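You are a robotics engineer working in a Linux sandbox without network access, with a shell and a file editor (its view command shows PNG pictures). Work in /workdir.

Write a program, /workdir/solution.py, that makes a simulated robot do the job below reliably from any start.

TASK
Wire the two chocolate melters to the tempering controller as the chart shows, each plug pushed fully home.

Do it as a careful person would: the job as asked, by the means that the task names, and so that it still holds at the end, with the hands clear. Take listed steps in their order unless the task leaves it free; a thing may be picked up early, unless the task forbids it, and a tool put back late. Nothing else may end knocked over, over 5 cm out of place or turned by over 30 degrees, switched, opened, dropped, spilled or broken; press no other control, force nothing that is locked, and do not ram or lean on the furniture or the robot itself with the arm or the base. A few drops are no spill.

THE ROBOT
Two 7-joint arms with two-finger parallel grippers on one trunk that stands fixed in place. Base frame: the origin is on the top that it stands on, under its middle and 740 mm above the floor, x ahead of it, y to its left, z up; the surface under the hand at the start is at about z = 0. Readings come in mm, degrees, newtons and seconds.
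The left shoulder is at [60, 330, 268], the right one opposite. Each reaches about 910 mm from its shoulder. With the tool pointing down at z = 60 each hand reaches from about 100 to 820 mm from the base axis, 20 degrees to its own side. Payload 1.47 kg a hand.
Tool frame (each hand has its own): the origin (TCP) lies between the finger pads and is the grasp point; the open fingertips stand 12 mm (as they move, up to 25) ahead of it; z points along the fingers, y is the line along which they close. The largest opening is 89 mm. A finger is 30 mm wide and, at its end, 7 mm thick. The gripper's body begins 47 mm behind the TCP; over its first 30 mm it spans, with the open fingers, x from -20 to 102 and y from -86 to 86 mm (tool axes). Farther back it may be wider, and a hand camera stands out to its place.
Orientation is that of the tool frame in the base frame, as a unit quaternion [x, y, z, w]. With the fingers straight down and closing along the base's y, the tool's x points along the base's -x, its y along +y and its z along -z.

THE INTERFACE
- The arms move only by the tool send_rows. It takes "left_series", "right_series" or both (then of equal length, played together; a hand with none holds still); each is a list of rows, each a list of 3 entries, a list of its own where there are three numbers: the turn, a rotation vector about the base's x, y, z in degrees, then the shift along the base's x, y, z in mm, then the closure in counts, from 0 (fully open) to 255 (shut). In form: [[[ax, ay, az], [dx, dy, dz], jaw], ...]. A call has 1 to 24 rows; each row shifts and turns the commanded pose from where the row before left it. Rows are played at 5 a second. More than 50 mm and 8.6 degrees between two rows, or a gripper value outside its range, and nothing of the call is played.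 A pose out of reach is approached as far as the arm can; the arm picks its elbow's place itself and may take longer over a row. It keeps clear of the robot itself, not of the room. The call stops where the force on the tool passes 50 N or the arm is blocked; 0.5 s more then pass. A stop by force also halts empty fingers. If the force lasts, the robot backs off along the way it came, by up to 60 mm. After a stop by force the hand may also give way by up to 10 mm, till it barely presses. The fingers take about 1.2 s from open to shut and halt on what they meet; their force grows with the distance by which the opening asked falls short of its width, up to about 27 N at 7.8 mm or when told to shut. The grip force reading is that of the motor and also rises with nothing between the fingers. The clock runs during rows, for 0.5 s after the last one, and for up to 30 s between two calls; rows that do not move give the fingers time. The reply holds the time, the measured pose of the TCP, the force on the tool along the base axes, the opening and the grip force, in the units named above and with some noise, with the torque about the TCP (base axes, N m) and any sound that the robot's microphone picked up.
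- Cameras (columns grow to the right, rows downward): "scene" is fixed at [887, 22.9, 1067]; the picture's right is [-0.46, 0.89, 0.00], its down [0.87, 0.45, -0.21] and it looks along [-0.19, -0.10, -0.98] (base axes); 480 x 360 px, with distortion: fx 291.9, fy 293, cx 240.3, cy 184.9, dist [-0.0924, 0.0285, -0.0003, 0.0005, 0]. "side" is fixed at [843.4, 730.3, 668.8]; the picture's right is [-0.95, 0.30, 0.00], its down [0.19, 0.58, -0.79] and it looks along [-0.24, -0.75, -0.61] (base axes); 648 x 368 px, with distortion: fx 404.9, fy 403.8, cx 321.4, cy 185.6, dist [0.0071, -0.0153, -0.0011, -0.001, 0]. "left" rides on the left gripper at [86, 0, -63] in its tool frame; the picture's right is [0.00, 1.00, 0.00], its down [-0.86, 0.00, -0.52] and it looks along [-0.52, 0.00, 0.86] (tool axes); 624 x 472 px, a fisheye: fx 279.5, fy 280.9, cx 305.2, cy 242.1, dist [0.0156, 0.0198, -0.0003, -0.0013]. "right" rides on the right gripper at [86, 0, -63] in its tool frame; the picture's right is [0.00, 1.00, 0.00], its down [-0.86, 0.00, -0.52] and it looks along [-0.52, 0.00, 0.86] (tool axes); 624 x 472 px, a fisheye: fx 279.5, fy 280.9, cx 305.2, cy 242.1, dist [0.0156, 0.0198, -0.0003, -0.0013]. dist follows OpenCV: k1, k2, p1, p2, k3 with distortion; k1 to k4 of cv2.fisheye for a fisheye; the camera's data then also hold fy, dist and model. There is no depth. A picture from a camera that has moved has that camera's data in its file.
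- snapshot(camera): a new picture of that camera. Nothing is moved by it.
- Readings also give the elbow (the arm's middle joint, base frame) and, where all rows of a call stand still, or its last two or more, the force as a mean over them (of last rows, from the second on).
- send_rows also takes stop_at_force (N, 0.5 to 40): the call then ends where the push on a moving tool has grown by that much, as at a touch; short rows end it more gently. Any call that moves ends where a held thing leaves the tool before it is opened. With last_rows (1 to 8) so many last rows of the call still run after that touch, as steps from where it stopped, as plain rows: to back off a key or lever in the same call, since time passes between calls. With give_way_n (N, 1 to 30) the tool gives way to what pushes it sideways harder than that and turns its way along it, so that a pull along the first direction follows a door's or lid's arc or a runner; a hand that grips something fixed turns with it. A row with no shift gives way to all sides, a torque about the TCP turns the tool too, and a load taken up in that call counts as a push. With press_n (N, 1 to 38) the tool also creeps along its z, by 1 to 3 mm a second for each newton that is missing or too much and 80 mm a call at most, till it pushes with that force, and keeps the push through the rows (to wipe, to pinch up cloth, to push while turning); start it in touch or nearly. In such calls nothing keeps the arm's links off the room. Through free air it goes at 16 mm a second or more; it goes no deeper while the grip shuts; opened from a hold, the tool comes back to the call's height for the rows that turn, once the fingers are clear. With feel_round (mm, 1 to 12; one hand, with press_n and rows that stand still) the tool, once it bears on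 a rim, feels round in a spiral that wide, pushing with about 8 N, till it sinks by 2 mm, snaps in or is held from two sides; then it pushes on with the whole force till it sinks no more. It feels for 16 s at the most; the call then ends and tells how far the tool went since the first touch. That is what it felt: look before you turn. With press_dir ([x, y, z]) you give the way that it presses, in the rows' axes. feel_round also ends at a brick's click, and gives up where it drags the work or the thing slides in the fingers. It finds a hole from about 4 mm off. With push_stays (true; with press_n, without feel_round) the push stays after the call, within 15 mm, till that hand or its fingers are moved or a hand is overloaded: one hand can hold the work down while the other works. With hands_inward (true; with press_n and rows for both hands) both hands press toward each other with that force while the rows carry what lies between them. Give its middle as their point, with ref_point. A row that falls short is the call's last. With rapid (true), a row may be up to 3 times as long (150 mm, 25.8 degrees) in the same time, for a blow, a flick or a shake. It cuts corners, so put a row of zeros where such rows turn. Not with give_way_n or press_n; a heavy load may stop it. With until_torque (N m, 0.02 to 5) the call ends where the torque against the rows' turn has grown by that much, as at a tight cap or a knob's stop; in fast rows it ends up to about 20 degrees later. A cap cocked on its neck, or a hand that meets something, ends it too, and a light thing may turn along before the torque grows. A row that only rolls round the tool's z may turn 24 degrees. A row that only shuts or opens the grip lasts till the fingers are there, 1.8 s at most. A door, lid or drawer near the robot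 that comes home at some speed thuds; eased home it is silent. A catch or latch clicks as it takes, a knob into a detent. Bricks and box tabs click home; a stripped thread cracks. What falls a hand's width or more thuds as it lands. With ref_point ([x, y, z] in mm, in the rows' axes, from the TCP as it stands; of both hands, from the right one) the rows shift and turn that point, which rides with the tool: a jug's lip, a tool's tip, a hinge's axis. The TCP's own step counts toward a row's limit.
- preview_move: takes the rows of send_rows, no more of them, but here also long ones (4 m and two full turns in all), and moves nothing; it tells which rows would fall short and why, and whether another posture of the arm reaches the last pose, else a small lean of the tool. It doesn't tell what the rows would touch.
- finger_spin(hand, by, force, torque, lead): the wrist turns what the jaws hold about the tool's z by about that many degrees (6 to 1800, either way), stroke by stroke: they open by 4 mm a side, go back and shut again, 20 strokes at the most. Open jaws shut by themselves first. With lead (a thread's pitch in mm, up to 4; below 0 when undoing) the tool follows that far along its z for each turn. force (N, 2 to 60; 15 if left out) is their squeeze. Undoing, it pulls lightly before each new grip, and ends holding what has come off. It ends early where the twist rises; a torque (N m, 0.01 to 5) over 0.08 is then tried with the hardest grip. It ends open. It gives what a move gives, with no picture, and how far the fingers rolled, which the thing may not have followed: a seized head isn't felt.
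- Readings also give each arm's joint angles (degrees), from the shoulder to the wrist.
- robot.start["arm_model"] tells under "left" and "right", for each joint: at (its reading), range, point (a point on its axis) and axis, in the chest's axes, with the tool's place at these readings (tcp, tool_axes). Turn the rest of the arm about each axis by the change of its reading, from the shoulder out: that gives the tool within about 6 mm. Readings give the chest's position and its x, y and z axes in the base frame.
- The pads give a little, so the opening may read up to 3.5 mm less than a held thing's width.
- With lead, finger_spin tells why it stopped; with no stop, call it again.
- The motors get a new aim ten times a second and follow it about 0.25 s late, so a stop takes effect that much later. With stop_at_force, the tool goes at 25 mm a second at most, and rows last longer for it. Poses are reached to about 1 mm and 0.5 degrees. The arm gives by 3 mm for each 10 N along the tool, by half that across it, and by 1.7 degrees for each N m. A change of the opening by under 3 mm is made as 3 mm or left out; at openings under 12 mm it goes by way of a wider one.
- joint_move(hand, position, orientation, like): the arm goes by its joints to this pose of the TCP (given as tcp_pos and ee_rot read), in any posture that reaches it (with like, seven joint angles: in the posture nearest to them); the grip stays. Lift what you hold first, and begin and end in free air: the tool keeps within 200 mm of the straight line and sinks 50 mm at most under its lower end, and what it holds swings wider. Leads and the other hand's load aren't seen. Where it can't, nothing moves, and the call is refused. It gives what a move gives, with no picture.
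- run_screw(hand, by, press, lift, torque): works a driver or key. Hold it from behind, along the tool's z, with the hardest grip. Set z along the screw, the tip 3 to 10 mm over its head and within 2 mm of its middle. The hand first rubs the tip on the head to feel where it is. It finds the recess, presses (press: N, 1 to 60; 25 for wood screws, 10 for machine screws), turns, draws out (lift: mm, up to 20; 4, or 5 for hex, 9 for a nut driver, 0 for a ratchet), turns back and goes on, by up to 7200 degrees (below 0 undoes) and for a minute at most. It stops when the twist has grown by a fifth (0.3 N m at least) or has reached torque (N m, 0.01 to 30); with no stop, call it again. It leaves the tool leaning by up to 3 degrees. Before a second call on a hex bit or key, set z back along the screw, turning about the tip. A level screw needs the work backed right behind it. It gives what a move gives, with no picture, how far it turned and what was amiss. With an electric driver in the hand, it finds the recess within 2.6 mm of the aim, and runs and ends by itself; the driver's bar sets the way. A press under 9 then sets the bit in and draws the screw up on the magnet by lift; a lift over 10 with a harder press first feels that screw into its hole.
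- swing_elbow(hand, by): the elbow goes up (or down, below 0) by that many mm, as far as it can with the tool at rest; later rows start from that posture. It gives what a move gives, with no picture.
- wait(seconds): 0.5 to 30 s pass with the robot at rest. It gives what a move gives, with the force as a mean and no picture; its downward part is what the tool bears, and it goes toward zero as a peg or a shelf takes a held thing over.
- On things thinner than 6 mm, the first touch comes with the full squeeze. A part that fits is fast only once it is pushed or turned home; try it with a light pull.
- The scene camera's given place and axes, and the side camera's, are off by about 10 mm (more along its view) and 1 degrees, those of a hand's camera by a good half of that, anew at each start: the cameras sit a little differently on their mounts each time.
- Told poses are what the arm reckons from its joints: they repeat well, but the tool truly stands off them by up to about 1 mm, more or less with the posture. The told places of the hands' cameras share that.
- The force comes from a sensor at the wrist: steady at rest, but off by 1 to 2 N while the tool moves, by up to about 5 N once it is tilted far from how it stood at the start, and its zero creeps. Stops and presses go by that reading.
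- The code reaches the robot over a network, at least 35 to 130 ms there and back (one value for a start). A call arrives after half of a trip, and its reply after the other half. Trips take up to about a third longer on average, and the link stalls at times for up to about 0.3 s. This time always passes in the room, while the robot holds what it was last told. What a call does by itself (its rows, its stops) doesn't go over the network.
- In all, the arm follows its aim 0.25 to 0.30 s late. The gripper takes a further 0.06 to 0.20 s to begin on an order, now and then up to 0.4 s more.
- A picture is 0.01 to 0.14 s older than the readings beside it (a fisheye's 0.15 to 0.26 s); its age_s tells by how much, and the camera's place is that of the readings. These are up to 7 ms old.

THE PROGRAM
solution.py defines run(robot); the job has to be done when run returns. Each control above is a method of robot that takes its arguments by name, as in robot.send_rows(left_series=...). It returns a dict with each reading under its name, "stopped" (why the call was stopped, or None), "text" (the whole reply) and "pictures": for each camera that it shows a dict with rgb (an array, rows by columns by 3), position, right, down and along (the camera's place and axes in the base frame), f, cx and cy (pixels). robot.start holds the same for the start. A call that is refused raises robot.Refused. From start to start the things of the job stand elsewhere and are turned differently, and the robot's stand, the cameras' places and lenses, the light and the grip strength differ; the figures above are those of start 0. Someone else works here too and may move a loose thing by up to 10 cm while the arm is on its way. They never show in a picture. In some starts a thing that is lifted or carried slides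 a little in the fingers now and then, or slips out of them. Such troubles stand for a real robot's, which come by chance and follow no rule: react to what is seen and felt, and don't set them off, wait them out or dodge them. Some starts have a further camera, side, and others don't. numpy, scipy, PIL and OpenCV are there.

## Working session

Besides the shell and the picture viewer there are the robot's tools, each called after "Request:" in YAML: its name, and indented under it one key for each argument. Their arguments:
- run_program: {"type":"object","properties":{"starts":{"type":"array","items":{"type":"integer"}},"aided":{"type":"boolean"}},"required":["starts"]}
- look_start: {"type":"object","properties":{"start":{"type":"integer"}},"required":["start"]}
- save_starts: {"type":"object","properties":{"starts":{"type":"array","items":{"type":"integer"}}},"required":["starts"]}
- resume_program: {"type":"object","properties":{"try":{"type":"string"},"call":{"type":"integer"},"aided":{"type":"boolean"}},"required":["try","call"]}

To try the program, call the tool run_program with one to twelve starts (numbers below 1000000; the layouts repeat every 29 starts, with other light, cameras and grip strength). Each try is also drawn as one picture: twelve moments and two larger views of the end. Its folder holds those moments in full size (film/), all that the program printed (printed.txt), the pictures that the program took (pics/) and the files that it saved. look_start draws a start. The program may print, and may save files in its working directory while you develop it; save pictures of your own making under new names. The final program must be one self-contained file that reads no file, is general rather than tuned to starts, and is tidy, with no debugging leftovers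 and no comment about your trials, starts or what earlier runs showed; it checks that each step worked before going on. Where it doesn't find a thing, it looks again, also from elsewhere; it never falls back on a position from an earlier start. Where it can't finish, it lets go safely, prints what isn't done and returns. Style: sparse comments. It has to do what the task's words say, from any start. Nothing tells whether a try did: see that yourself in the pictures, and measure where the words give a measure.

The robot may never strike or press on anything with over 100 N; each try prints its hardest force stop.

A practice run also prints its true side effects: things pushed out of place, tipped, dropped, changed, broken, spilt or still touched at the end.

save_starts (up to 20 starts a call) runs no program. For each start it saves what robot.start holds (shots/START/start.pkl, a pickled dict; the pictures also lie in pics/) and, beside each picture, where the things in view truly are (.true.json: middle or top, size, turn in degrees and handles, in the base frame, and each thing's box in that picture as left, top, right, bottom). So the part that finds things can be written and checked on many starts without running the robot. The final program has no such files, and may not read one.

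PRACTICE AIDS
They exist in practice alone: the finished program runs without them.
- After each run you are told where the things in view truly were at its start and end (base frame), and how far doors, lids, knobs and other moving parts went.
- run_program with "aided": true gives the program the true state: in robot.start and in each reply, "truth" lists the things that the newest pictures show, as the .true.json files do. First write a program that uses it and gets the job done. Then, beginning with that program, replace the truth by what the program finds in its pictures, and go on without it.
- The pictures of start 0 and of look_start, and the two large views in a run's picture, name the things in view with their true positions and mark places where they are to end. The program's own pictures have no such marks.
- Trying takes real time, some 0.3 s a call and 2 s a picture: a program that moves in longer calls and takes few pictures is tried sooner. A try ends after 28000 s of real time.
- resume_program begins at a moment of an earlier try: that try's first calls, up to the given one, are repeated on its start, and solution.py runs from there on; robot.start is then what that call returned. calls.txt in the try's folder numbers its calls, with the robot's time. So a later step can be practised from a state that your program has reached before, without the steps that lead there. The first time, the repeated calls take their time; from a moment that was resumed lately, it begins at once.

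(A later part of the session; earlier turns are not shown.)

```bash
cd /workdir; cat src/motion.py src/scene.py
```

```text
# ---------------------------------------------------------------- moving the arms

class Trouble(Exception):
    """A step did not work out."""


def worth(gaps):
    """Room counts in full only up to a point."""
    return np.minimum(gaps, 25) + 0.15 * np.clip(gaps - 25, 0, 20)


class Room:
    """What the arms keep clear of. Wide blocks stand in for the chart and the boxes until they are found."""

    def __init__(self):
        self.pole = block([0, 0, 0], [0, 0, 600], [45, 45, 600])
        self.chart = [block([250, 0, 0], [0, 0, 190], [85, 380, 190]), block([75, 0, 0], [0, 0, 190], [90, 160, 190])]
        self.boxes = [block([470, 0, 0], [0, 0, 65], [130, 480, 65])]
        self.middle = 0.0

    def set_chart(self, pose, doubt):
        self.chart = [block(pose, [-12, 0, 238], np.array([6, 210, 151]) + doubt, -CHART_LEAN)]

    def set_boxes(self, poses):
        self.boxes = [box_block(name, pose) for name, pose in poses.items()]
        self.middle = poses["controller"][1]

    def gap(self, balls, radii):
        """Least distance from the chart, the camera's pole and the wall on the right."""
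        wall = balls[..., 1] - self.middle + WALL_DISTANCE
        return (np.minimum(block_gaps(balls, self.chart + [self.pole]), wall) - radii).min(-1)

    def box_gap(self, balls, radii):
        return (block_gaps(balls, self.boxes) - radii).min(-1)

    def hand_gap(self, poses, tip=np.zeros(3)):
        """Least distance of a hand and a held tip from the boxes, and of its body from the leads, along a path."""
        outline = np.vstack([HAND_POINTS, tip])
        points = np.array([p + outline @ R.T for p, R in along_path(poses)])
        return min(block_gaps(points, self.boxes).min(), 4 * (points[:, outline[:, 2] < -45, 2].min() - 25))


class Link:
    """Calls the robot, and keeps its last readings and whether a plug was heard to snap in."""

    def __init__(self, robot):
        self.robot, self.state, self.snapped = robot, robot.start, False

    def call(self, name, **arguments):
        try:
            self.state = getattr(self.robot, name)(**arguments)
        except self.robot.Refused as refusal:
            raise Trouble("%s was refused: %s" % (name, refusal))
        self.snapped |= any(line.startswith("heard") and "snap" in line for line in self.state["text"].splitlines())
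        debug_call(self, name, arguments)  #DBG
        return self.state["stopped"]

    def bear(self, forces, most=4.0):
        """Move each hand against its own give, so that it comes nearer to feeling the force asked for it."""
        series = {}
        for hand, force in forces.items():
            shift = np.clip((hand.force - force) * [0.4, 0.4, 0.25], -most, most)
            series[hand.side + "_series"] = [hand.row(shift), hand.row()]
        return self.call("send_rows", **series)


class Hand:
    def __init__(self, link, room, side):
        self.link, self.room, self.side = link, room, side
        self.arm = Arm(link.robot.start, side)
        self.outward = -self.arm.inward
        self.mount = np.zeros(6)
        self.jaw, self.zero = 0, np.zeros(3)
        self.other = None

    pos = property(lambda self: np.array(self.link.state[self.side + "_tcp_pos"]))
    rot = property(lambda self: Rotation.from_quat(self.link.state[self.side + "_ee_rot"]).as_matrix())
    q = property(lambda self: np.radians(self.link.state[self.side + "_joint angles"]))
    force = property(lambda self: np.array(self.link.state[self.side + "_wrist_force"]) - self.zero)
    width = property(lambda self: self.link.state[self.side + "_width"])

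    def row(self, shift=np.zeros(3), vec=np.zeros(3)):
        return [np.degrees(vec).tolist(), shift.tolist(), self.jaw]

    def send(self, rows, **options):
        return self.link.call("send_rows", **{self.side + "_series": rows}, **options)

    def rest(self, count=2, **options):
        return self.send([self.row()] * count, **options)

    def tare(self):
        self.rest()
        self.zero = self.zero + self.force

    def set_opening(self, width):
        jaw = 255 if width == 0 else int(np.clip(155 + (35 - width) * 2.85, 0, 255))
        if jaw != self.jaw:
            self.jaw = jaw
            self.rest(1)

    def go(self, p, R=None, mm=40.0, **options):
        """A straight move; tells why it was stopped, if it was."""
        p0, R0 = self.pos, self.rot
        R = R0 if R is None else R
        n = len(pose_steps(p0, R0, p, R, mm))
        for first in range(0, n, 24):
            stopped = self.send([self.row((p - p0) / n, turn_between(R0, R) / n)] * min(24, n - first), **options)
            if stopped:
                return stopped
        return None

    def move(self, p, R=None, **options):
        """A straight move that has to get there."""
        stopped = self.go(p, R, **options)
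        if not stopped and np.linalg.norm(self.pos - p) > 3:
            stopped = self.rest() or self.go(p, R, **options)
        if stopped or np.linalg.norm(self.pos - p) > 4:
            raise Trouble("the %s hand did not get to %s: %s" % (self.side, np.round(p), stopped or "out of reach"))

    def rise(self):
        """Go up until a cord that is caught on a finger would pull, and work such a cord off."""
        start, across = self.pos, self.rot[:, 1] * [1, 1, 0]
        for sideways in (20, -20, 45, -45, 0):
            if not self.go(np.r_[self.pos[:2], max(CLEAR_Z, start[2])], mm=10, stop_at_force=4):
                return
            debug("  caught", self.pos, self.force)  #DBG
            low = np.r_[start[:2], np.clip(self.pos[2] - 25, start[2], max(start[2], 95))]
            self.go(low, mm=10, stop_at_force=4)
            self.set_opening(55)
            self.go(low + sideways * across, mm=5, stop_at_force=3)
        raise Trouble("a cord is caught on the %s hand" % self.side)

    def room_gap(self, Q):
        """Least distance of the arm from the things of the room, for each posture; the hand may be at a box."""
        balls, radii, n = self.arm.balls(Q), self.arm.radii, len(LINK_BALLS)
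        return np.minimum(self.room.gap(balls, radii), self.room.box_gap(balls[:, :n], radii[:n]))

    def arm_gaps(self, Q, others):
        """Least distance between this arm in each posture and the other one in each of its."""
        mine, theirs = self.arm.balls(Q)[:, UPPER_ARM:], self.other.arm.balls(others)[:, UPPER_ARM:]
        radii = self.arm.radii[UPPER_ARM:]
        d = cdist(mine.reshape(-1, 3), theirs.reshape(-1, 3)).reshape(len(Q), len(radii), len(others), -1)
        return (d - radii[:, None, None] - radii).min((1, 3))

    def free_gap(self, Q):
        """Least distance from anything, the table and the leads on it included."""
        balls, radii = self.arm.balls(Q), self.arm.radii
        return np.minimum.reduce([self.room.gap(balls, radii), self.room.box_gap(balls, radii),
                                  (balls[..., 2] - radii).min(1) - 35, self.arm_gaps(Q, self.other.q[None])[:, 0]])

    def follow(self, Q, poses, gap):
        """The postures that get through the poses by rows: as they begin and end, and their least gap."""
        end, least = Q, np.full(len(Q), np.inf)
        for p, R in along_path(poses):
            if len(Q):
                end, there = self.arm.solve(end, p, R)
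                least = np.minimum(least, gap(end))
                keep = there & (least > LEAST_GAP)
                Q, end, least = Q[keep], end[keep], least[keep]
        return Q, end, least

    def way_margin(self, way):
        """Worst lack of room along joint moves; more room is wanted the farther from their ends."""
        Q = np.vstack([np.linspace(a, b, 2 + int(np.abs(b - a).max() / 0.06)) for a, b in zip(way, way[1:])])
        gaps = self.free_gap(Q)
        run = np.r_[0, np.cumsum(np.abs(np.diff(Q[:, :6], axis=0)).max(1))]
        wanted = np.minimum(np.minimum(gaps[0] + 30 * run, gaps[-1] + 30 * (run[-1] - run)), 45)
        return (45 * (gaps - wanted) / np.maximum(wanted, 10)).min()

    def find_way(self, goal):
        start, rng = self.q, np.random.default_rng(0)
        way = [start, goal]
        best = self.way_margin(way)
        for attempt in range(600):
            if best > -5 - attempt / 40:
                break
            spread = (0.15 + attempt / 800) * np.array([1, 0.6, 1, 0.6, 0.6, 0.6, 0.3])
            if attempt % 3 == 2 and len(way) > 2:
                vias = way[1:-1] + rng.normal(0, 0.3, (len(way) - 2, 7)) * spread
            else:
                shares = rng.random((1, 1)) if attempt % 3 else np.array([[0.1], [0.9]])
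                vias = start + (goal - start) * shares + rng.normal(0, 1, (len(shares), 7)) * spread
            trial = [start, *np.clip(vias, self.arm.low, self.arm.high), goal]
            margin = self.way_margin(trial)
            if margin > best:
                best, way = margin, trial
        debug("   way", self.side, len(way), attempt, round(best), np.degrees(goal).round())  #DBG
        return way if best > -22 else None

    def travel(self, goals):
        """Joint moves to the first of the postures with a free way, short enough to stay on that way."""
        way = next(filter(None, map(self.find_way, goals[:3])), None)
        if way is None:
            raise Trouble("no free way for the %s arm" % self.side)
        for a, b in zip(way, way[1:]):
            for q in np.linspace(a, b, 2 + int(np.abs(b - a).max() / 0.9))[1:]:
                p, R = self.arm.pose(q)
                stopped = self.link.call("joint_move", hand=self.side, position=p.tolist(), like=np.degrees(q).tolist(),
                                         orientation=Rotation.from_matrix(R).as_quat().tolist())
                if stopped:
                    raise Trouble("the %s arm was stopped: %s" % (self.side, stopped))

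    def merit(self, Q, gaps):
        """Room, a short way and joints off their limits."""
        limit = np.minimum(Q - self.arm.low, self.arm.high - Q).min(1)
        return worth(gaps) - 3 * np.abs(Q - self.q)[:, :6].max(1) - 60 * np.maximum(0.25 - limit, 0)

    def reach(self, p, R):
        """Travel to a pose in free air, or to one a little higher or farther out if that has more room."""
        for least, offset in itertools.product((25, LEAST_GAP), ([0, 0, 0], [0, 0, 40], [-20, 60, 40], [-40, 120, 70])):
            Q = self.arm.postures(np.add(p, np.multiply(offset, [1, self.outward, 1])), R, self.q)
            gaps = self.free_gap(Q) if len(Q) else np.zeros(0)
            if (gaps > least).any():
                Q, gaps = Q[gaps > least], gaps[gaps > least]
                return self.travel(Q[np.argsort(-self.merit(Q, gaps))])
        raise Trouble("the %s arm has no room at %s" % (self.side, np.round(p)))

    def look(self):
        self.link.call("wait", seconds=0.5)
        return View(self.link.robot.snapshot(camera=self.side)["pictures"][self.side], self.mount)
# ---------------------------------------------------------------- what is where

class Scene:
    """Looks with the hands' cameras and keeps track of the boxes and the plugs."""

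    def __init__(self, hands, room):
        self.hands, self.room = hands, room
        self.boxes, self.views = {}, []
        self.leads = []     # pairs of sockets to be joined
        self.plugs = {}     # for each empty socket the loose plug that belongs in it
        self.begun = set()  # sockets that a plug was put into
        self.entered = set()    # those in which it is seen
        self.home = set()   # those in which it is fully home

    def look_from(self, hand, p, R):
        try:
            hand.reach(p, R)
        except Trouble as trouble:
            debug("  no look:", trouble)  #DBG
            return []
        return [hand.look()]

    def park(self, hand):
        hand.reach([540, self.room.middle + hand.outward * 430, 330], tool_down(0))

    def seat(self, socket, out=0.0):
        """A plug in a socket, or `out` in front of it."""
        pose = self.boxes[socket[0]]
        front = place(socket_point(*socket) + [out, 0, 0], pose)
        return Plug(socket_colour(socket), np.r_[front[:2], pose[2]], SOCKET_Z)

    def blocks(self):
        return self.room.boxes + [block(self.seat(socket).pose, [22, 0, SOCKET_Z], [24, 7, 7]) for socket in self.entered]

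    def chart_views(self):
        for x, y, z, yaw, lean in ((440, 260, 375, 25, 35), (480, 170, 400, 10, 30), (460, 340, 350, 40, 40)):
            for hand in self.hands:
                for view in self.look_from(hand, [x, hand.outward * y, z], tool_down(hand.outward * yaw, lean)):
                    yield hand, view

    def table_views(self):
        """Rounds of pictures of the boxes' faces and of the table in front of them."""
        face = self.boxes["controller"][0] + BOXES["controller"]["depth"] if self.boxes else 510
        left, right = self.hands
        for x, z, lean, spots in ((125, 255, -4, ((left, 240), (right, -240))),
                                  (130, 220, -18, ((right, -400), (left, 70))),
                                  (130, 220, -18, ((left, 400), (right, -70))),
                                  (110, 190, 5, ((right, -180), (left, 180)))):
            yield [(hand, view) for hand, y in spots
                   for view in self.look_from(hand, [min(face + x, 660), self.room.middle + y, z], tool_down(0, lean))]

    def get_bearings(self):
        """Find the chart and the boxes, calibrate the cameras on the sockets, and read the wiring."""
        more_charts, charts, fits = self.chart_views(), [], []
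        for hand, view in more_charts:
            charts.append((hand, view))
            fits.append(find_chart([view]))
            if len(fits) >= 2 and max(fit[1] for fit in fits) > CHART_SEEN:
                break
        else:
            raise Trouble("the chart was not found")
        chart = max(fits, key=lambda fit: fit[1])[0]
        self.room.set_chart(chart, 6)

        shots = []
        for more in self.table_views():
            shots += more
            boxes = find_boxes([view for _, view in shots]) if shots else {}
            if len(boxes) == len(BOXES):
                break
        else:
            raise Trouble("the melters and the controller were not all found")
        self.boxes = boxes
        self.room.set_boxes(boxes)
        self.calibrate(shots)

        for hand, view in charts:
            view.set_mount(hand.mount)
        chart = find_chart([view for _, view in charts], chart)[0]
        self.room.set_chart(chart, 0)
        for _, view in itertools.chain(charts, more_charts):
            self.leads, clearness = read_chart(view, find_chart([view], chart)[0])
            if clearness > LINE_SEEN:
                debug("chart", chart, self.leads, clearness)  #DBG
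                return
        self.leads = []
        raise Trouble("the chart could not be read")

    def calibrate(self, shots):
        face = self.boxes["controller"][0] + BOXES["controller"]["depth"]
        for hand in self.hands:
            self.park(hand.other)
            for x, y, z, yaw, lean in ((130, 130, 230, 0, 0), (90, 210, 150, 45, 0), (90, 80, 150, -45, 0), (70, 130, 110, 0, 15)):
                p = [face + x, self.room.middle + hand.outward * y, z]
                shots += [(hand, view) for view in self.look_from(hand, p, tool_down(hand.outward * yaw, lean))]
        cameras = [[view for owner, view in shots if owner is hand] for hand in self.hands]
        for reach in (20, 6):
            sightings = sight_rings([view for _, view in shots], self.boxes, reach)
            self.boxes, mounts, errors = adjust(sightings, self.boxes, cameras)
        debug("calibrated", len(errors), np.median(errors), mounts, self.boxes)  #DBG
        if np.count_nonzero(errors < 2) < 16:
            raise Trouble("the sockets were not seen well enough")
        for hand, mount in zip(self.hands, mounts):
            hand.mount = mount
            hand.set_opening(26)
        self.room.set_boxes(self.boxes)

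    def survey(self):
        """Look at the table afresh, and from elsewhere while something is missing or in doubt."""
        self.views, found = [], {colour: [] for colour in PLUGS}
        for shots in self.table_views():
            views = [view for _, view in shots]
            self.views += views
            if not views:
                continue
            sure = self.locate_boxes()
            self.check_sockets()
            plugs = {}
            for colour in PLUGS:
                if any(socket_colour(socket) == colour for socket in self.empty_sockets()):
                    for view in views:
                        found[colour] += [(plug, np.linalg.norm(plug.at(0) - view.pos))
                                          for plug in find_plugs(view, colour, self.blocks(), view.pos, 350)]
                    ranges = dict(found[colour])
                    choice, margin = self.sort_plugs(colour, distinct(ranges, lambda p: p.quality - ranges[p] / 600))
                    plugs.update(choice)
                    sure &= margin > 2 and all(choice.values())
            if sure:
                break
        if not self.views:
            raise Trouble("the table could not be looked at")
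        self.plugs = plugs
        debug_survey(self)  #DBG

    def locate_boxes(self):
        def sight(poses):
            sightings = sight_rings(self.views, poses, 12)
            return sightings, [name for name in BOXES if len({s[2] for s in sightings if s[1] == name}) < 2]

        poses = self.boxes
        sightings, lost = sight(poses)
        if lost:
            poses = {**poses, **{name: pose for name, pose in find_boxes(self.views, poses).items() if name in lost}}
            sightings, lost = sight(poses)
        fitted = adjust(sightings, poses)[0] if sightings else {}
        for name, pose in fitted.items():
            points = [socket_point(name, index) for index in (0, -1)]
            if name not in lost and np.abs(place(points, pose) - place(points, self.boxes[name])).max() > 2:
                debug("  box moved", name, self.boxes[name], pose)  #DBG
                self.boxes[name] = pose
        self.room.set_boxes(self.boxes)
        return not any(socket[0] in lost for socket in self.empty_sockets())

    def check_sockets(self):
        self.entered = set()
        for socket in self.begun:
            seat = self.seat(socket)
            views = [view for view in self.views if view.sees_past_fingers(seat.at(np.array([10, 50]))).all()]
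            views.sort(key=lambda view: np.linalg.norm(view.pos - seat.at(BODY)))
            outs = [out for out in (standing_out(view, seat) for view in views[:2]) if out is not None]
            if outs or not views:
                self.entered.add(socket)
            if outs and min(outs) > 4.5:
                self.home.discard(socket)

    def empty_sockets(self):
        return [socket for lead in self.leads for socket in lead if socket not in self.entered]

    def sort_plugs(self, colour, found):
        """Which plug goes to which socket, so that each lead joins a pair; and by how much that pairing wins."""
        sockets = [socket for socket in self.empty_sockets() if socket_colour(socket) == colour]
        leads = [lead for lead in self.leads if set(lead) & set(sockets)]
        seated = {socket: self.seat(socket) for lead in leads for socket in lead if socket in self.entered}
        found = found[:len(sockets) + 2]
        ends = found + list(seated.values())
        links = np.zeros((len(ends), len(ends)))
        if len(leads) > 1 or len(found) != len(sockets):
            for i, end in enumerate(ends):
                near = sorted(self.views, key=lambda view: np.linalg.norm(view.pos - end.at(100)))[:3]
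                links[i] = np.min([link_costs(view, end, ends) for view in near], 0)
        links = np.minimum(links, links.T)

        def cost(plugs, lead):
            a, b = (plugs[socket] for socket in lead)
            total = links[ends.index(a), ends.index(b)] if a and b else NO_LINK / 2
            before = [self.plugs[socket] for socket in lead if self.plugs.get(socket)]
            if a and b and not self.plugs:
                total += min(abs(wrap(a.pose[2] - b.pose[2])) / 10, 2)
                total += min(abs((a.at(0) - b.at(0)) @ heading(a.pose[2])) / 15, 2)
            for socket in lead:
                plug = plugs[socket]
                if plug and socket in sockets:
                    total += (np.linalg.norm(plug.at(0) - self.seat(socket).at(0)) / 300) ** 2
                    total += 15 * max(0.75 - plug.quality, 0)
                    total += min([np.linalg.norm(plug.at(0) - old.at(0)) / 30 for old in before] + [3])
            return total

        pairings = {}
        for choice in itertools.permutations(found + [None] * min(len(sockets), 2 + len(sockets) - len(found)), len(sockets)):
            plugs = {**seated, **dict(zip(sockets, choice))}
            key = frozenset(frozenset(plugs[socket] for socket in lead) for lead in leads)
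            total = sum(cost(plugs, lead) for lead in leads)
            if total < pairings.get(key, (np.inf,))[0]:
                pairings[key] = total, dict(zip(sockets, choice))
        ranked = sorted(pairings.values(), key=lambda entry: entry[0]) + [(np.inf, None)]
        debug("  sorted", colour, len(found), "of", len(sockets), np.array([r[0] for r in ranked[:3]]), [int(100 * p.quality) for p in found])  #DBG
        return ranked[0][1], ranked[1][0] - ranked[0][0]

    def cords_round(self, plug):
        """Points on all that a hand or a plug may get caught in when this plug is moved."""
        lanes = [self.seat(socket).at(np.arange(0, 60, 0.7)) for socket in self.entered]
        return np.vstack([other_cords(self.views, plug, self.room.boxes), *lanes])

    def look_down_on(self, plug):
        """The plug as a camera straight above it sees it; that picture also tells best what lies across it."""
        hand = self.hands[int(plug.pose[1] < self.room.middle)]
        self.park(hand.other)
        hand.reach(np.r_[plug.at(BODY)[:2] - [86, 0], 190], tool_down(0))
        return self.look_again(hand, plug)

    def look_again(self, hand, plug):
        """The plug as the hand above it sees it now."""
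        view = hand.look()
        self.views.append(view)
        seen = refit_plug(view, plug.colour, fit_plug(view, plug.colour, plug.pose, plug.height, 2.4, 1)[0])
        debug_hover(self, plug, seen)  #DBG
        if seen.quality < 0.7 * PLUG_SEEN or np.linalg.norm(seen.at(BODY / 2) - plug.at(BODY / 2)) > 10:
            raise Trouble("the %s plug is not where it was" % plug.colour)
        return seen
```

```bash
cd /workdir; cat src/view.py src/see.py
```

```text
# ---------------------------------------------------------------- pictures

def chroma(rgb, colour):
    """How much each pixel has of the colour of the red or the yellow parts, and its highest and lowest channel."""
    r, g, b = np.moveaxis(rgb, -1, 0)
    if colour == "red":
        return np.maximum(r - np.maximum(g, b) - 1.5 * np.maximum(g - b - 15, 0), 0), r, np.minimum(g, b)
    return np.maximum(np.minimum(r, g) - b - 1.5 * np.maximum(r - 1.3 * g, 0), 0), np.maximum(r, g), b


def tint_map(rgb, colour):
    """About 0.5 on things of the colour."""
    amount, high, _ = chroma(rgb, colour)
    return amount / (high + 70)


def lead_map(rgb, colour):
    """1 on slim things of the colour, also where glare washes them out, and 0 on wide surfaces."""
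    amount, high, low = chroma(rgb, colour)
    share = amount / np.minimum(high + 70, 1.2 * (255 - low) + 40)
    ground = cv2.blur(cv2.morphologyEx(cv2.blur(share, (3, 3)), cv2.MORPH_OPEN, np.ones((41, 41))), (9, 9))
    return np.clip((share - ground) / 0.36, 0, 1)


class View:
    """A hand camera's picture. `mount` corrects the camera: shift (mm) and turn (degrees) in its own axes."""

    def __init__(self, pic, mount):
        self.pic = pic
        self.rgb = pic["rgb"].astype(np.float32)
        self.tints = {colour: tint_map(self.rgb, colour) for colour in PLUGS}
        self.leads = {colour: lead_map(self.rgb, colour) for colour in PLUGS}
        self.told_axes = Rotation.from_matrix(np.array([pic["right"], pic["down"], pic["along"]])).as_matrix()
        self.set_mount(mount)

    def set_mount(self, mount):
        self.pos = np.array(self.pic["position"]) + mount[:3] @ self.told_axes
        self.axes = turn(np.radians(mount[3:6])) @ self.told_axes

    def project(self, points):
        pic, d = self.pic, self.pic["dist"]
        c = (points - self.pos) @ self.axes.T
        r = np.hypot(c[..., 0], c[..., 1]) + 1e-9
        angle = np.minimum(np.arctan2(r, c[..., 2]), 1.5)
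        s = angle ** 2
        k = angle * (1 + s * (d[0] + s * (d[1] + s * (d[2] + s * d[3])))) / r
        return np.stack([pic["f"] * c[..., 0] * k + pic["cx"], pic["fy"] * c[..., 1] * k + pic["cy"]], -1)

    def sees(self, points):
        u, v = np.moveaxis(self.project(points), -1, 0)
        rows, cols = self.rgb.shape[:2]
        in_circle = np.hypot(u - self.pic["cx"], v - self.pic["cy"]) < 1.08 * self.pic["f"]
        return (u > 2) & (u < cols - 3) & (v > 2) & (v < rows - 3) & in_circle

    def sees_past_fingers(self, points):
        return self.sees(points) & (self.project(points)[..., 1] < self.pic["cy"] + 0.15 * self.pic["f"])

    def hidden(self, points, blocks):
        """Which points lie in or behind one of the blocks."""
        sights = points + np.multiply.outer(np.linspace(0, 0.8, 50), self.pos - points)
        return block_gaps(sights, blocks).min(0) < 4

    def sample(self, image, points):
        pixels = self.project(points)
        return ndimage.map_coordinates(image, [pixels[..., 1], pixels[..., 0]], order=1)

    def tint(self, colour, points):
        return self.sample(self.tints[colour], points)

    def lead(self, colour, points):
        return self.sample(self.leads[colour], points)

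    def colours(self, points):
        return np.stack([self.sample(self.rgb[..., k], points) for k in range(3)], -1)

    def onto_level(self, points, z):
        """Where the sight lines through the points meet a level plane."""
        rays = points - self.pos
        return self.pos + rays * (z - self.pos[2]) / rays[..., 2:]
# ---------------------------------------------------------------- the chart

def on_chart(along, drop):
    along, drop = np.broadcast_arrays(along, drop)
    lean = np.radians(CHART_LEAN)
    return np.stack([drop * np.sin(lean) - 63, along, 379 - drop * np.cos(lean)], -1)


def socket_colour(socket):
    return BOXES[socket[0]]["colours"][socket[1]]


def find_chart(views, guess=None):
    """Pose of the chart from its row of coloured dots, and how well it fits."""
    def score(poses):
        total = 0
        for socket, along in CHART_DOTS.items():
            line = on_chart(along + np.array([-2, 2, -2, 2, 0, 0]), CHART_DOT_DROP + np.array([-3, -3, 3, 3, 18, 34]))
            beside = on_chart(along + np.array([-13, 13, 0, 0]), CHART_DOT_DROP + np.array([0, 0, -12, -20]))
            for view in views:
                total = total + (view.tint(socket_colour(socket), place(line, poses)).mean(-1)
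                                 - view.tint(socket_colour(socket), place(beside, poses)).mean(-1))
        return total / len(CHART_DOTS) / len(views)

    if guess is None:
        poses = grid(np.arange(110, 380, 8), np.arange(-300, 301, 7), np.arange(-56, 57, 4)).reshape(-1, 3)
        guesses = poses[np.argsort(-score(poses))[:12]]
    else:
        guesses = [guess]
    return max((climb(score, pose, np.array([4, 4, 1.6]), 3) for pose in guesses), key=lambda found: found[1])


def read_chart(view, pose):
    """The pairs of sockets that the chart's lines join, and the strength of the faintest line."""
    def line(a, b):
        share = np.linspace(0, 1, 16)
        depths = np.arange(30, 130, 2.0)[:, None]
        u, w = CHART_DOTS[a], CHART_DOTS[b]
        path = np.hstack([on_chart(u, CHART_DOT_DROP + depths * share), on_chart(w, CHART_DOT_DROP + depths * share),
                          on_chart(u + (w - u) * np.linspace(0, 1, 40), CHART_DOT_DROP + depths)])
        near = [view.tint(socket_colour(a), place(path + [0, dy, dz], pose)) for dy in (-3, 0, 3) for dz in (-3, 0, 3)]
        return np.percentile(np.max(near, 0), 12, axis=1).max()

    wiring, faintest = [], np.inf
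    for colour in PLUGS:
        sockets = [socket for socket in CHART_DOTS if socket_colour(socket) == colour]
        melters = [socket for socket in sockets if socket[0] != "controller"]
        ways = [list(zip(melters, order)) for order in itertools.permutations(sorted(set(sockets) - set(melters)))]
        strengths = [min(line(a, b) for a, b in way) for way in ways]
        wiring += ways[int(np.argmax(strengths))]
        faintest = min(faintest, max(strengths) - min(strengths))
    return wiring, faintest


# ---------------------------------------------------------------- the boxes

def socket_point(name, index):
    return np.array([BOXES[name]["depth"], BOXES[name]["sockets"][index], SOCKET_Z], float)


def box_block(name, pose):
    box = BOXES[name]
    return block(pose, [0, 0, box["height"] / 2], [box["depth"], box["width"], box["height"] / 2])


def face_circle(radius, degrees):
    angles = np.radians(degrees)
    return np.stack([0 * angles, np.cos(angles), np.sin(angles)], -1) * np.asarray(radius)[..., None]


def ring_strength(view, colour, centres):
    """Colour on the upper part of an upright ring, which no plug hides, against the colour round it."""
    on = view.tint(colour, centres[..., None, :] + face_circle(8.5, np.arange(-15, 200, 30)))
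    off = view.tint(colour, centres[..., None, :] + face_circle(18.0, np.arange(0, 181, 30)))
    return np.sort(on, -1)[..., :5].mean(-1) - off.mean(-1)


def find_boxes(views, known=None):
    """Rough poses of the boxes from their rows of coloured rings; those that are not seen are left out."""
    cells = grid(np.arange(380, 720, 2.0), np.arange(-620, 620, 2.0), [SOCKET_Z])[:, :, 0]
    maps = {colour: ndimage.maximum_filter(np.max([ring_strength(view, colour, cells) for view in views], 0), 3)
            for colour in PLUGS}
    maps = {colour: ndimage.uniform_filter(strength, 3) for colour, strength in maps.items()}
    found = {}
    for name, box in BOXES.items():
        best = (RING_SEEN, None)
        for yaw in np.arange(-44, 45, 2.0):
            steps = [np.rint(heading(yaw + 90)[:2] * (u - box["sockets"][0]) / 2).astype(int) for u in box["sockets"]]
            rings = np.array([np.roll(maps[c], -step, (0, 1)) for c, step in zip(box["colours"], steps)])
            score = (rings.mean(0) + rings.min(0)) / 2
            middles = cells[..., :2] - place(socket_point(name, 0), [0, 0, yaw])[:2]
            if known:
                score = score * (np.linalg.norm(middles - known[name][:2], axis=-1) < 140)
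            cell = np.unravel_index(score.argmax(), score.shape)
            if score[cell] > best[0]:
                best = score[cell], np.r_[middles[cell], yaw]
        if best[1] is not None:
            found[name] = best[1]
            for index, colour in enumerate(box["colours"]):
                maps[colour][np.linalg.norm(cells - place(socket_point(name, index), best[1]), axis=-1) < 30] = 0
    if not known and len(found) == 3:
        found = name_melters(views, found)
    return found


def name_melters(views, found):
    """The melter with the darker face is the dark one."""
    def brightness(name):
        spots = place(socket_point(name, 0) + grid([0], [-22, 22, 30], [-15, 0])[0].reshape(-1, 3), found[name])
        view = min(views, key=lambda v: np.linalg.norm(v.pos - spots[0]))
        return np.median(view.colours(spots))

    names = ["dark melter", "white melter"]
    named = {new: np.r_[place(socket_point(old, 0) - socket_point(new, 0), found[old])[:2], found[old][2]]
             for old, new in zip(sorted(names, key=brightness), names)}
    return {**found, **named}


def find_ring(view, colour, centre, yaw, reach):
    """The middle of a socket's ring in the picture, looked for within `reach` of a point; None if not clear."""
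    steps = np.arange(-reach, reach + 1, 1.5)
    centres = place(grid([0], steps, steps)[0] + [0, 0, centre[2]], [*centre[:2], yaw])
    strength = ndimage.uniform_filter(ring_strength(view, colour, centres), 3)
    if strength.max() < RING_SEEN or not view.sees(centre):
        return None
    centre = centres[np.unravel_index(strength.argmax(), strength.shape)]
    angles, radii = np.arange(0, 360, 6), np.arange(5, 21, 0.25)
    for _ in range(3):
        spokes = place(face_circle(radii, angles[:, None]), [0, 0, yaw]) + centre
        rgb = view.colours(spokes)
        inner = np.median(rgb[:30, (radii > 7) & (radii < 10)].reshape(-1, 3), 0)
        outer = np.median(rgb[:, (radii > 16) & (radii < 19)].reshape(-1, 3), 0)
        share = (rgb - outer) @ (inner - outer) / (np.sum((inner - outer) ** 2) + 1)
        edge = []
        for angle, s in zip(angles, share):
            hits = np.nonzero((s[10:-11] >= 0.5) & (s[11:-10] < 0.5))[0] + 10
            if len(hits) and abs(s[hits[0] - 10] - 1) < 0.35 and abs(s[hits[0] + 10]) < 0.3:
                i = hits[0]
                edge.append(face_circle(radii[i] + 0.25 * (s[i] - 0.5) / (s[i] - s[i + 1]), angle)[1:])
        if len(edge) < 22:
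            return None
        fit = least_squares(lambda x: np.r_[np.linalg.norm(edge - x[:2], axis=1) - x[2], x[2] - RING_RADIUS],
                            [0, 0, RING_RADIUS], loss="cauchy", f_scale=0.4)
        centre = centre + place([0, *fit.x[:2]], [0, 0, yaw])
    good = abs(fit.x[2] - RING_RADIUS) < 1.3 and np.median(np.abs(fit.fun)) < 0.6
    return view.project(centre) if good else None


def sight_rings(views, poses, reach):
    sightings = []
    for view, (name, pose) in itertools.product(views, poses.items()):
        for index, colour in enumerate(BOXES[name]["colours"]):
            centre = place(socket_point(name, index), pose)
            sight = view.pos - centre
            if np.linalg.norm(sight) < 430 and sight @ heading(pose[2]) > 0.25 * np.linalg.norm(sight):
                pixel = find_ring(view, colour, centre, pose[2], reach)
                if pixel is not None:
                    sightings.append((view, name, index, pixel))
    return sightings


def adjust(sightings, poses, cameras=()):
    """Fit the boxes' poses to the sightings of their rings, and the mounts of `cameras` (lists of views) too."""
    start = np.r_[np.ravel(list(poses.values())), np.zeros(6 * len(cameras))]
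    slack = np.r_[np.tile([40, 40, 8], len(poses)), np.tile([20, 20, 20, 2, 2, 2], len(cameras))]

    def unpack(x):
        mounts = x[3 * len(poses):].reshape(-1, 6)
        for views, mount in zip(cameras, mounts):
            for view in views:
                view.set_mount(mount)
        return dict(zip(poses, x[:3 * len(poses)].reshape(-1, 3))), mounts

    def errors(x):
        now = unpack(x)[0]
        return np.concatenate([view.project(place(socket_point(name, index), now[name])) - pixel
                               for view, name, index, pixel in sightings] + [(x - start) / slack])

    fit = least_squares(errors, least_squares(errors, start, loss="soft_l1").x, loss="cauchy", f_scale=1.0)
    return *unpack(fit.x), np.linalg.norm(fit.fun[:2 * len(sightings)].reshape(-1, 2), axis=1)


# ---------------------------------------------------------------- the leads

@dataclass(eq=False)
class Plug:
    """`pose` is that of the body's front, with x running back toward the cord."""
    colour: str
    pose: np.ndarray
    height: float
    quality: float = 1.0

    def at(self, back):
        return place(np.multiply.outer(back, [1.0, 0, 0]) + self.height * UP, self.pose)

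    def distance(self, points, front=0.0, rear=TAIL - 8):
        """From a stretch of the plug's axis, seen from above."""
        x, y, _ = np.moveaxis(place(points - self.at(0), [0, 0, -self.pose[2]]), -1, 0)
        return np.hypot(x - np.clip(x, front, rear), y)

    def crowding(self, cords, berth):
        """How much of other cords lies within `berth` of the plug and the beginning of its own cord."""
        return np.maximum(1 - self.distance(cords, -PLUGS[self.colour]["pin"], TAIL + 25) / berth, 0).sum()

    def moved(self, vec):
        return Plug(self.colour, self.pose + [*vec[:2], 0], self.height)


def fit_plug(view, colour, pose, height, step, rounds):
    """Fit the outline of a level plug to the picture."""
    r = PLUGS[colour]["radius"]
    sight = place(view.pos - [*pose[:2], height], [0, 0, -pose[2]])
    toward = sight * [0, 1, 1] / np.linalg.norm(sight[1:])
    across, back = np.cross([1, 0, 0], toward), np.array([1.0, 0, 0])
    band = max(1.2, 1.3 * np.linalg.norm(sight) / view.pic["f"])
    flanks = [(s * back + side * r * across, side * across) for s in (5, 9, 13, 17, 21, 24) for side in (-1, 1)]
    front = [(r * (np.sign(sight[0]) * np.cos(a) * toward + np.sin(a) * across), -back) for a in np.linspace(-1, 1, 7)]
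    edge, outward = np.moveaxis(np.array(flanks + front), 1, 0)
    inside = np.vstack([edge - band * outward, np.outer([12, 20, 31, 35, 39, 43], back)]) + height * UP
    outside = np.vstack([edge + band * outward, np.outer([-5, -7, -9, -11, -13, -15], back) + front[3][0]])

    def score(poses):
        return (view.lead(colour, place(inside, poses)).mean(-1)
                - view.lead(colour, place(outside + height * UP, poses)).mean(-1))

    return climb(score, pose, np.array([step, step, 2.5 * step]), rounds)


def refit_plug(view, colour, pose):
    """The plug that lies on the table near a guess; its quality is low for a mere tangle of cords."""
    r = PLUGS[colour]["radius"]
    pose, contrast = fit_plug(view, colour, pose, r, 1.4, 4)
    plug = Plug(colour, np.r_[pose[:2], wrap(pose[2])], r)
    body = view.lead(colour, place(grid(np.arange(3, BODY - 2), np.linspace(-0.6, 0.6, 5) * r, [r]), pose))
    ahead = view.lead(colour, place(grid(np.arange(-16, -5), np.linspace(-1, 1, 9) * r, [r]), pose)).max(1).mean()
    level = max(0.6, np.percentile(body, 90))
    plug.quality = contrast / level * (body > 0.55 * level).mean() * (1 - 0.35 * ahead)
    return plug


def find_plugs(view, colour, blocks, centre, reach):
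    """Plugs that lie on the table within `reach` of a point, clear of the blocks."""
    r, steps = PLUGS[colour]["radius"], np.arange(-reach, reach, 1.0)
    cells = grid(centre[0] + steps, centre[1] + steps, [r])[:, :, 0]
    top = view.lead(colour, cells) * view.sees(cells) * (cells[..., 0] > 330)
    top *= np.linalg.norm(cells[..., :2] - centre[:2], axis=-1) < reach
    solid = top > np.maximum(0.6 * ndimage.maximum_filter(top, 15), 0.4)
    thickness = ndimage.distance_transform_edt(ndimage.binary_closing(solid, np.ones((3, 3))))
    thickness = ndimage.gaussian_filter(thickness, 1.0)
    thick = thickness > 0.6 * r
    cells, thickness = cells[thick], thickness[thick] * ~view.hidden(cells[thick], blocks)
    plugs = []
    while thickness.any():
        middle = cells[thickness.argmax()]
        thickness[np.linalg.norm(cells - middle, axis=-1) < 11] = 0
        guesses = [np.r_[(middle - heading(yaw) * 14)[:2], yaw] for yaw in range(-180, 180, 24)]
        pose = max((fit_plug(view, colour, guess, r, 2.4, 1) for guess in guesses), key=lambda fit: fit[1])[0]
        plug = refit_plug(view, colour, pose)
        if plug.quality > PLUG_SEEN and view.sees(plug.at(np.array([-8, TAIL + 8]))).all():
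            plugs.append(plug)
            thickness[plug.distance(cells) < r + 1] = 0
    return distinct(plugs)


def distinct(plugs, merit=lambda plug: plug.quality):
    kept = []
    for plug in sorted(plugs, key=merit, reverse=True):
        if all(other.distance(plug.at(BODY / 2)) > 7 for other in kept):
            kept.append(plug)
    return kept


def trace_cord(view, plug, length):
    """Beam search along a cord from its plug. Yields the length so far, and the cost and path of each try."""
    ends = view.onto_level(plug.at(np.array([TAIL - 6, TAIL])), CORD_Z)
    paths, yaws = ends[None, 1:], np.arctan2(*(ends[1] - ends[0])[1::-1])[None]
    costs, bends = np.zeros(1), np.zeros(1)
    turns = np.radians([-30, -20, -12, -6, 0, 6, 12, 20, 30])
    for done in range(6, length, 6):
        old, bend = np.repeat(np.arange(len(costs)), len(turns)), np.tile(turns, len(costs))
        yaws = yaws[old] + bend
        step = 6 * np.c_[np.cos(yaws), np.sin(yaws), 0 * yaws]
        points = paths[old, -1] + step
        colour = (view.lead(plug.colour, points) + view.lead(plug.colour, points - step / 2)) / 2
        miss = np.where(view.sees(points), np.clip(1 - colour / 0.8, 0, 1) ** 2, 0.5)
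        costs = costs[old] + miss + 2.0 * bend ** 2 + 1.0 * (bend - bends[old]) ** 2
        order = np.argsort(costs)
        keys = np.rint(np.c_[points[:, :2] / 1.5, yaws / 0.15])[order] @ [1e7, 1e3, 1]
        keep = order[np.sort(np.unique(keys, return_index=True)[1])[:500]]
        paths = np.concatenate([paths[old[keep]], points[keep, None]], 1)
        yaws, bends, costs = yaws[keep], bend[keep], costs[keep]
        yield done, costs, paths


def link_costs(view, plug, others):
    """How poorly the picture shows a cord of the right length from a plug to each of the others."""
    tails = [view.onto_level(other.at(np.array([TAIL + 6, TAIL])), CORD_Z) for other in others]
    best = np.full(len(others), NO_LINK)
    for done, costs, paths in trace_cord(view, plug, int(CORD_LENGTH) + 60):
        for k, tail in enumerate(tails):
            astray = (np.linalg.norm(paths[:, -2:] - tail, axis=-1) ** 2).mean(1) / 25
            best[k] = min(best[k], (costs + astray).min() + ((done - CORD_LENGTH) / 22) ** 2)
    return best


def lead_points(views, colour, blocks):
    """Points on the leads of a colour: each from the view most nearly above it, at the height that the others bear out."""
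    steps, heights, found = np.arange(-330, 331, 2.0), np.arange(CORD_Z, 64, 1.5), []
    cameras = np.array([view.pos for view in views])
    for k, view in enumerate(views):
        spots = grid(view.pos[0] + steps, view.pos[1] + steps, [CORD_Z]).reshape(-1, 3)
        spots = spots[view.sees_past_fingers(spots) & (view.lead(colour, spots) > 0.45) & (spots[:, 0] > 400)]
        columns = view.onto_level(spots[~view.hidden(spots, blocks)], heights[:, None, None])
        support = sum(other.lead(colour, columns) * other.sees_past_fingers(columns) for other in views)
        points = columns[(support - heights[:, None] / 300).argmax(0), np.arange(columns.shape[1])]
        found.append(points[cdist(points[:, :2], cameras[:, :2]).argmin(1) == k])
    return np.vstack(found)


def other_cords(views, plug, blocks):
    """Points on the leads, without a plug and the beginning of its own cord."""
    view = min(views, key=lambda view: np.linalg.norm((view.pos - plug.at(TAIL))[:2]))
    *_, (_, costs, paths) = trace_cord(view, plug, 130)
    cord = np.linspace(paths[costs.argmin(), :-1], paths[costs.argmin(), 1:], 4).reshape(-1, 3)
    clouds = {colour: lead_points(views, colour, blocks) for colour in PLUGS}
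    points = clouds.pop(plug.colour)
    own = plug.distance(view.onto_level(points, plug.height), 2, TAIL - 4) < PLUGS[plug.colour]["radius"] + 3.5
    own |= cdist(view.onto_level(points, CORD_Z), cord).min(1) < 6
    return np.vstack([points[~own], *clouds.values()])


def standing_out(view, seat):
    """How far a plug stands out of its socket, by the step at the rear of its body; None if none is seen there."""
    r = PLUGS[seat.colour]["radius"]
    sight = place(view.pos - seat.at(BODY), [0, 0, -seat.pose[2]]) * [0, 1, 1]
    toward = sight / np.linalg.norm(sight)
    across = np.cross([1, 0, 0], toward)
    backs, sides = np.arange(BODY - 12, BODY + 24, 0.5), np.arange(-r - 3, r + 3.1, 0.5)
    points = np.multiply.outer(backs, [1, 0, 0])[:, None] + np.outer(sides, across) - 0.5 * r * toward
    widths = 0.5 * view.lead(seat.colour, place(points + seat.height * UP, seat.pose)).sum(1)
    body = np.median(widths[:14])
    if not 1.4 * r < body < 2.7 * r or widths[14:].min() > 0.82 * body:
        return None
    return backs[14 + np.argmax(widths[14:] < 0.82 * body)] - BODY
```

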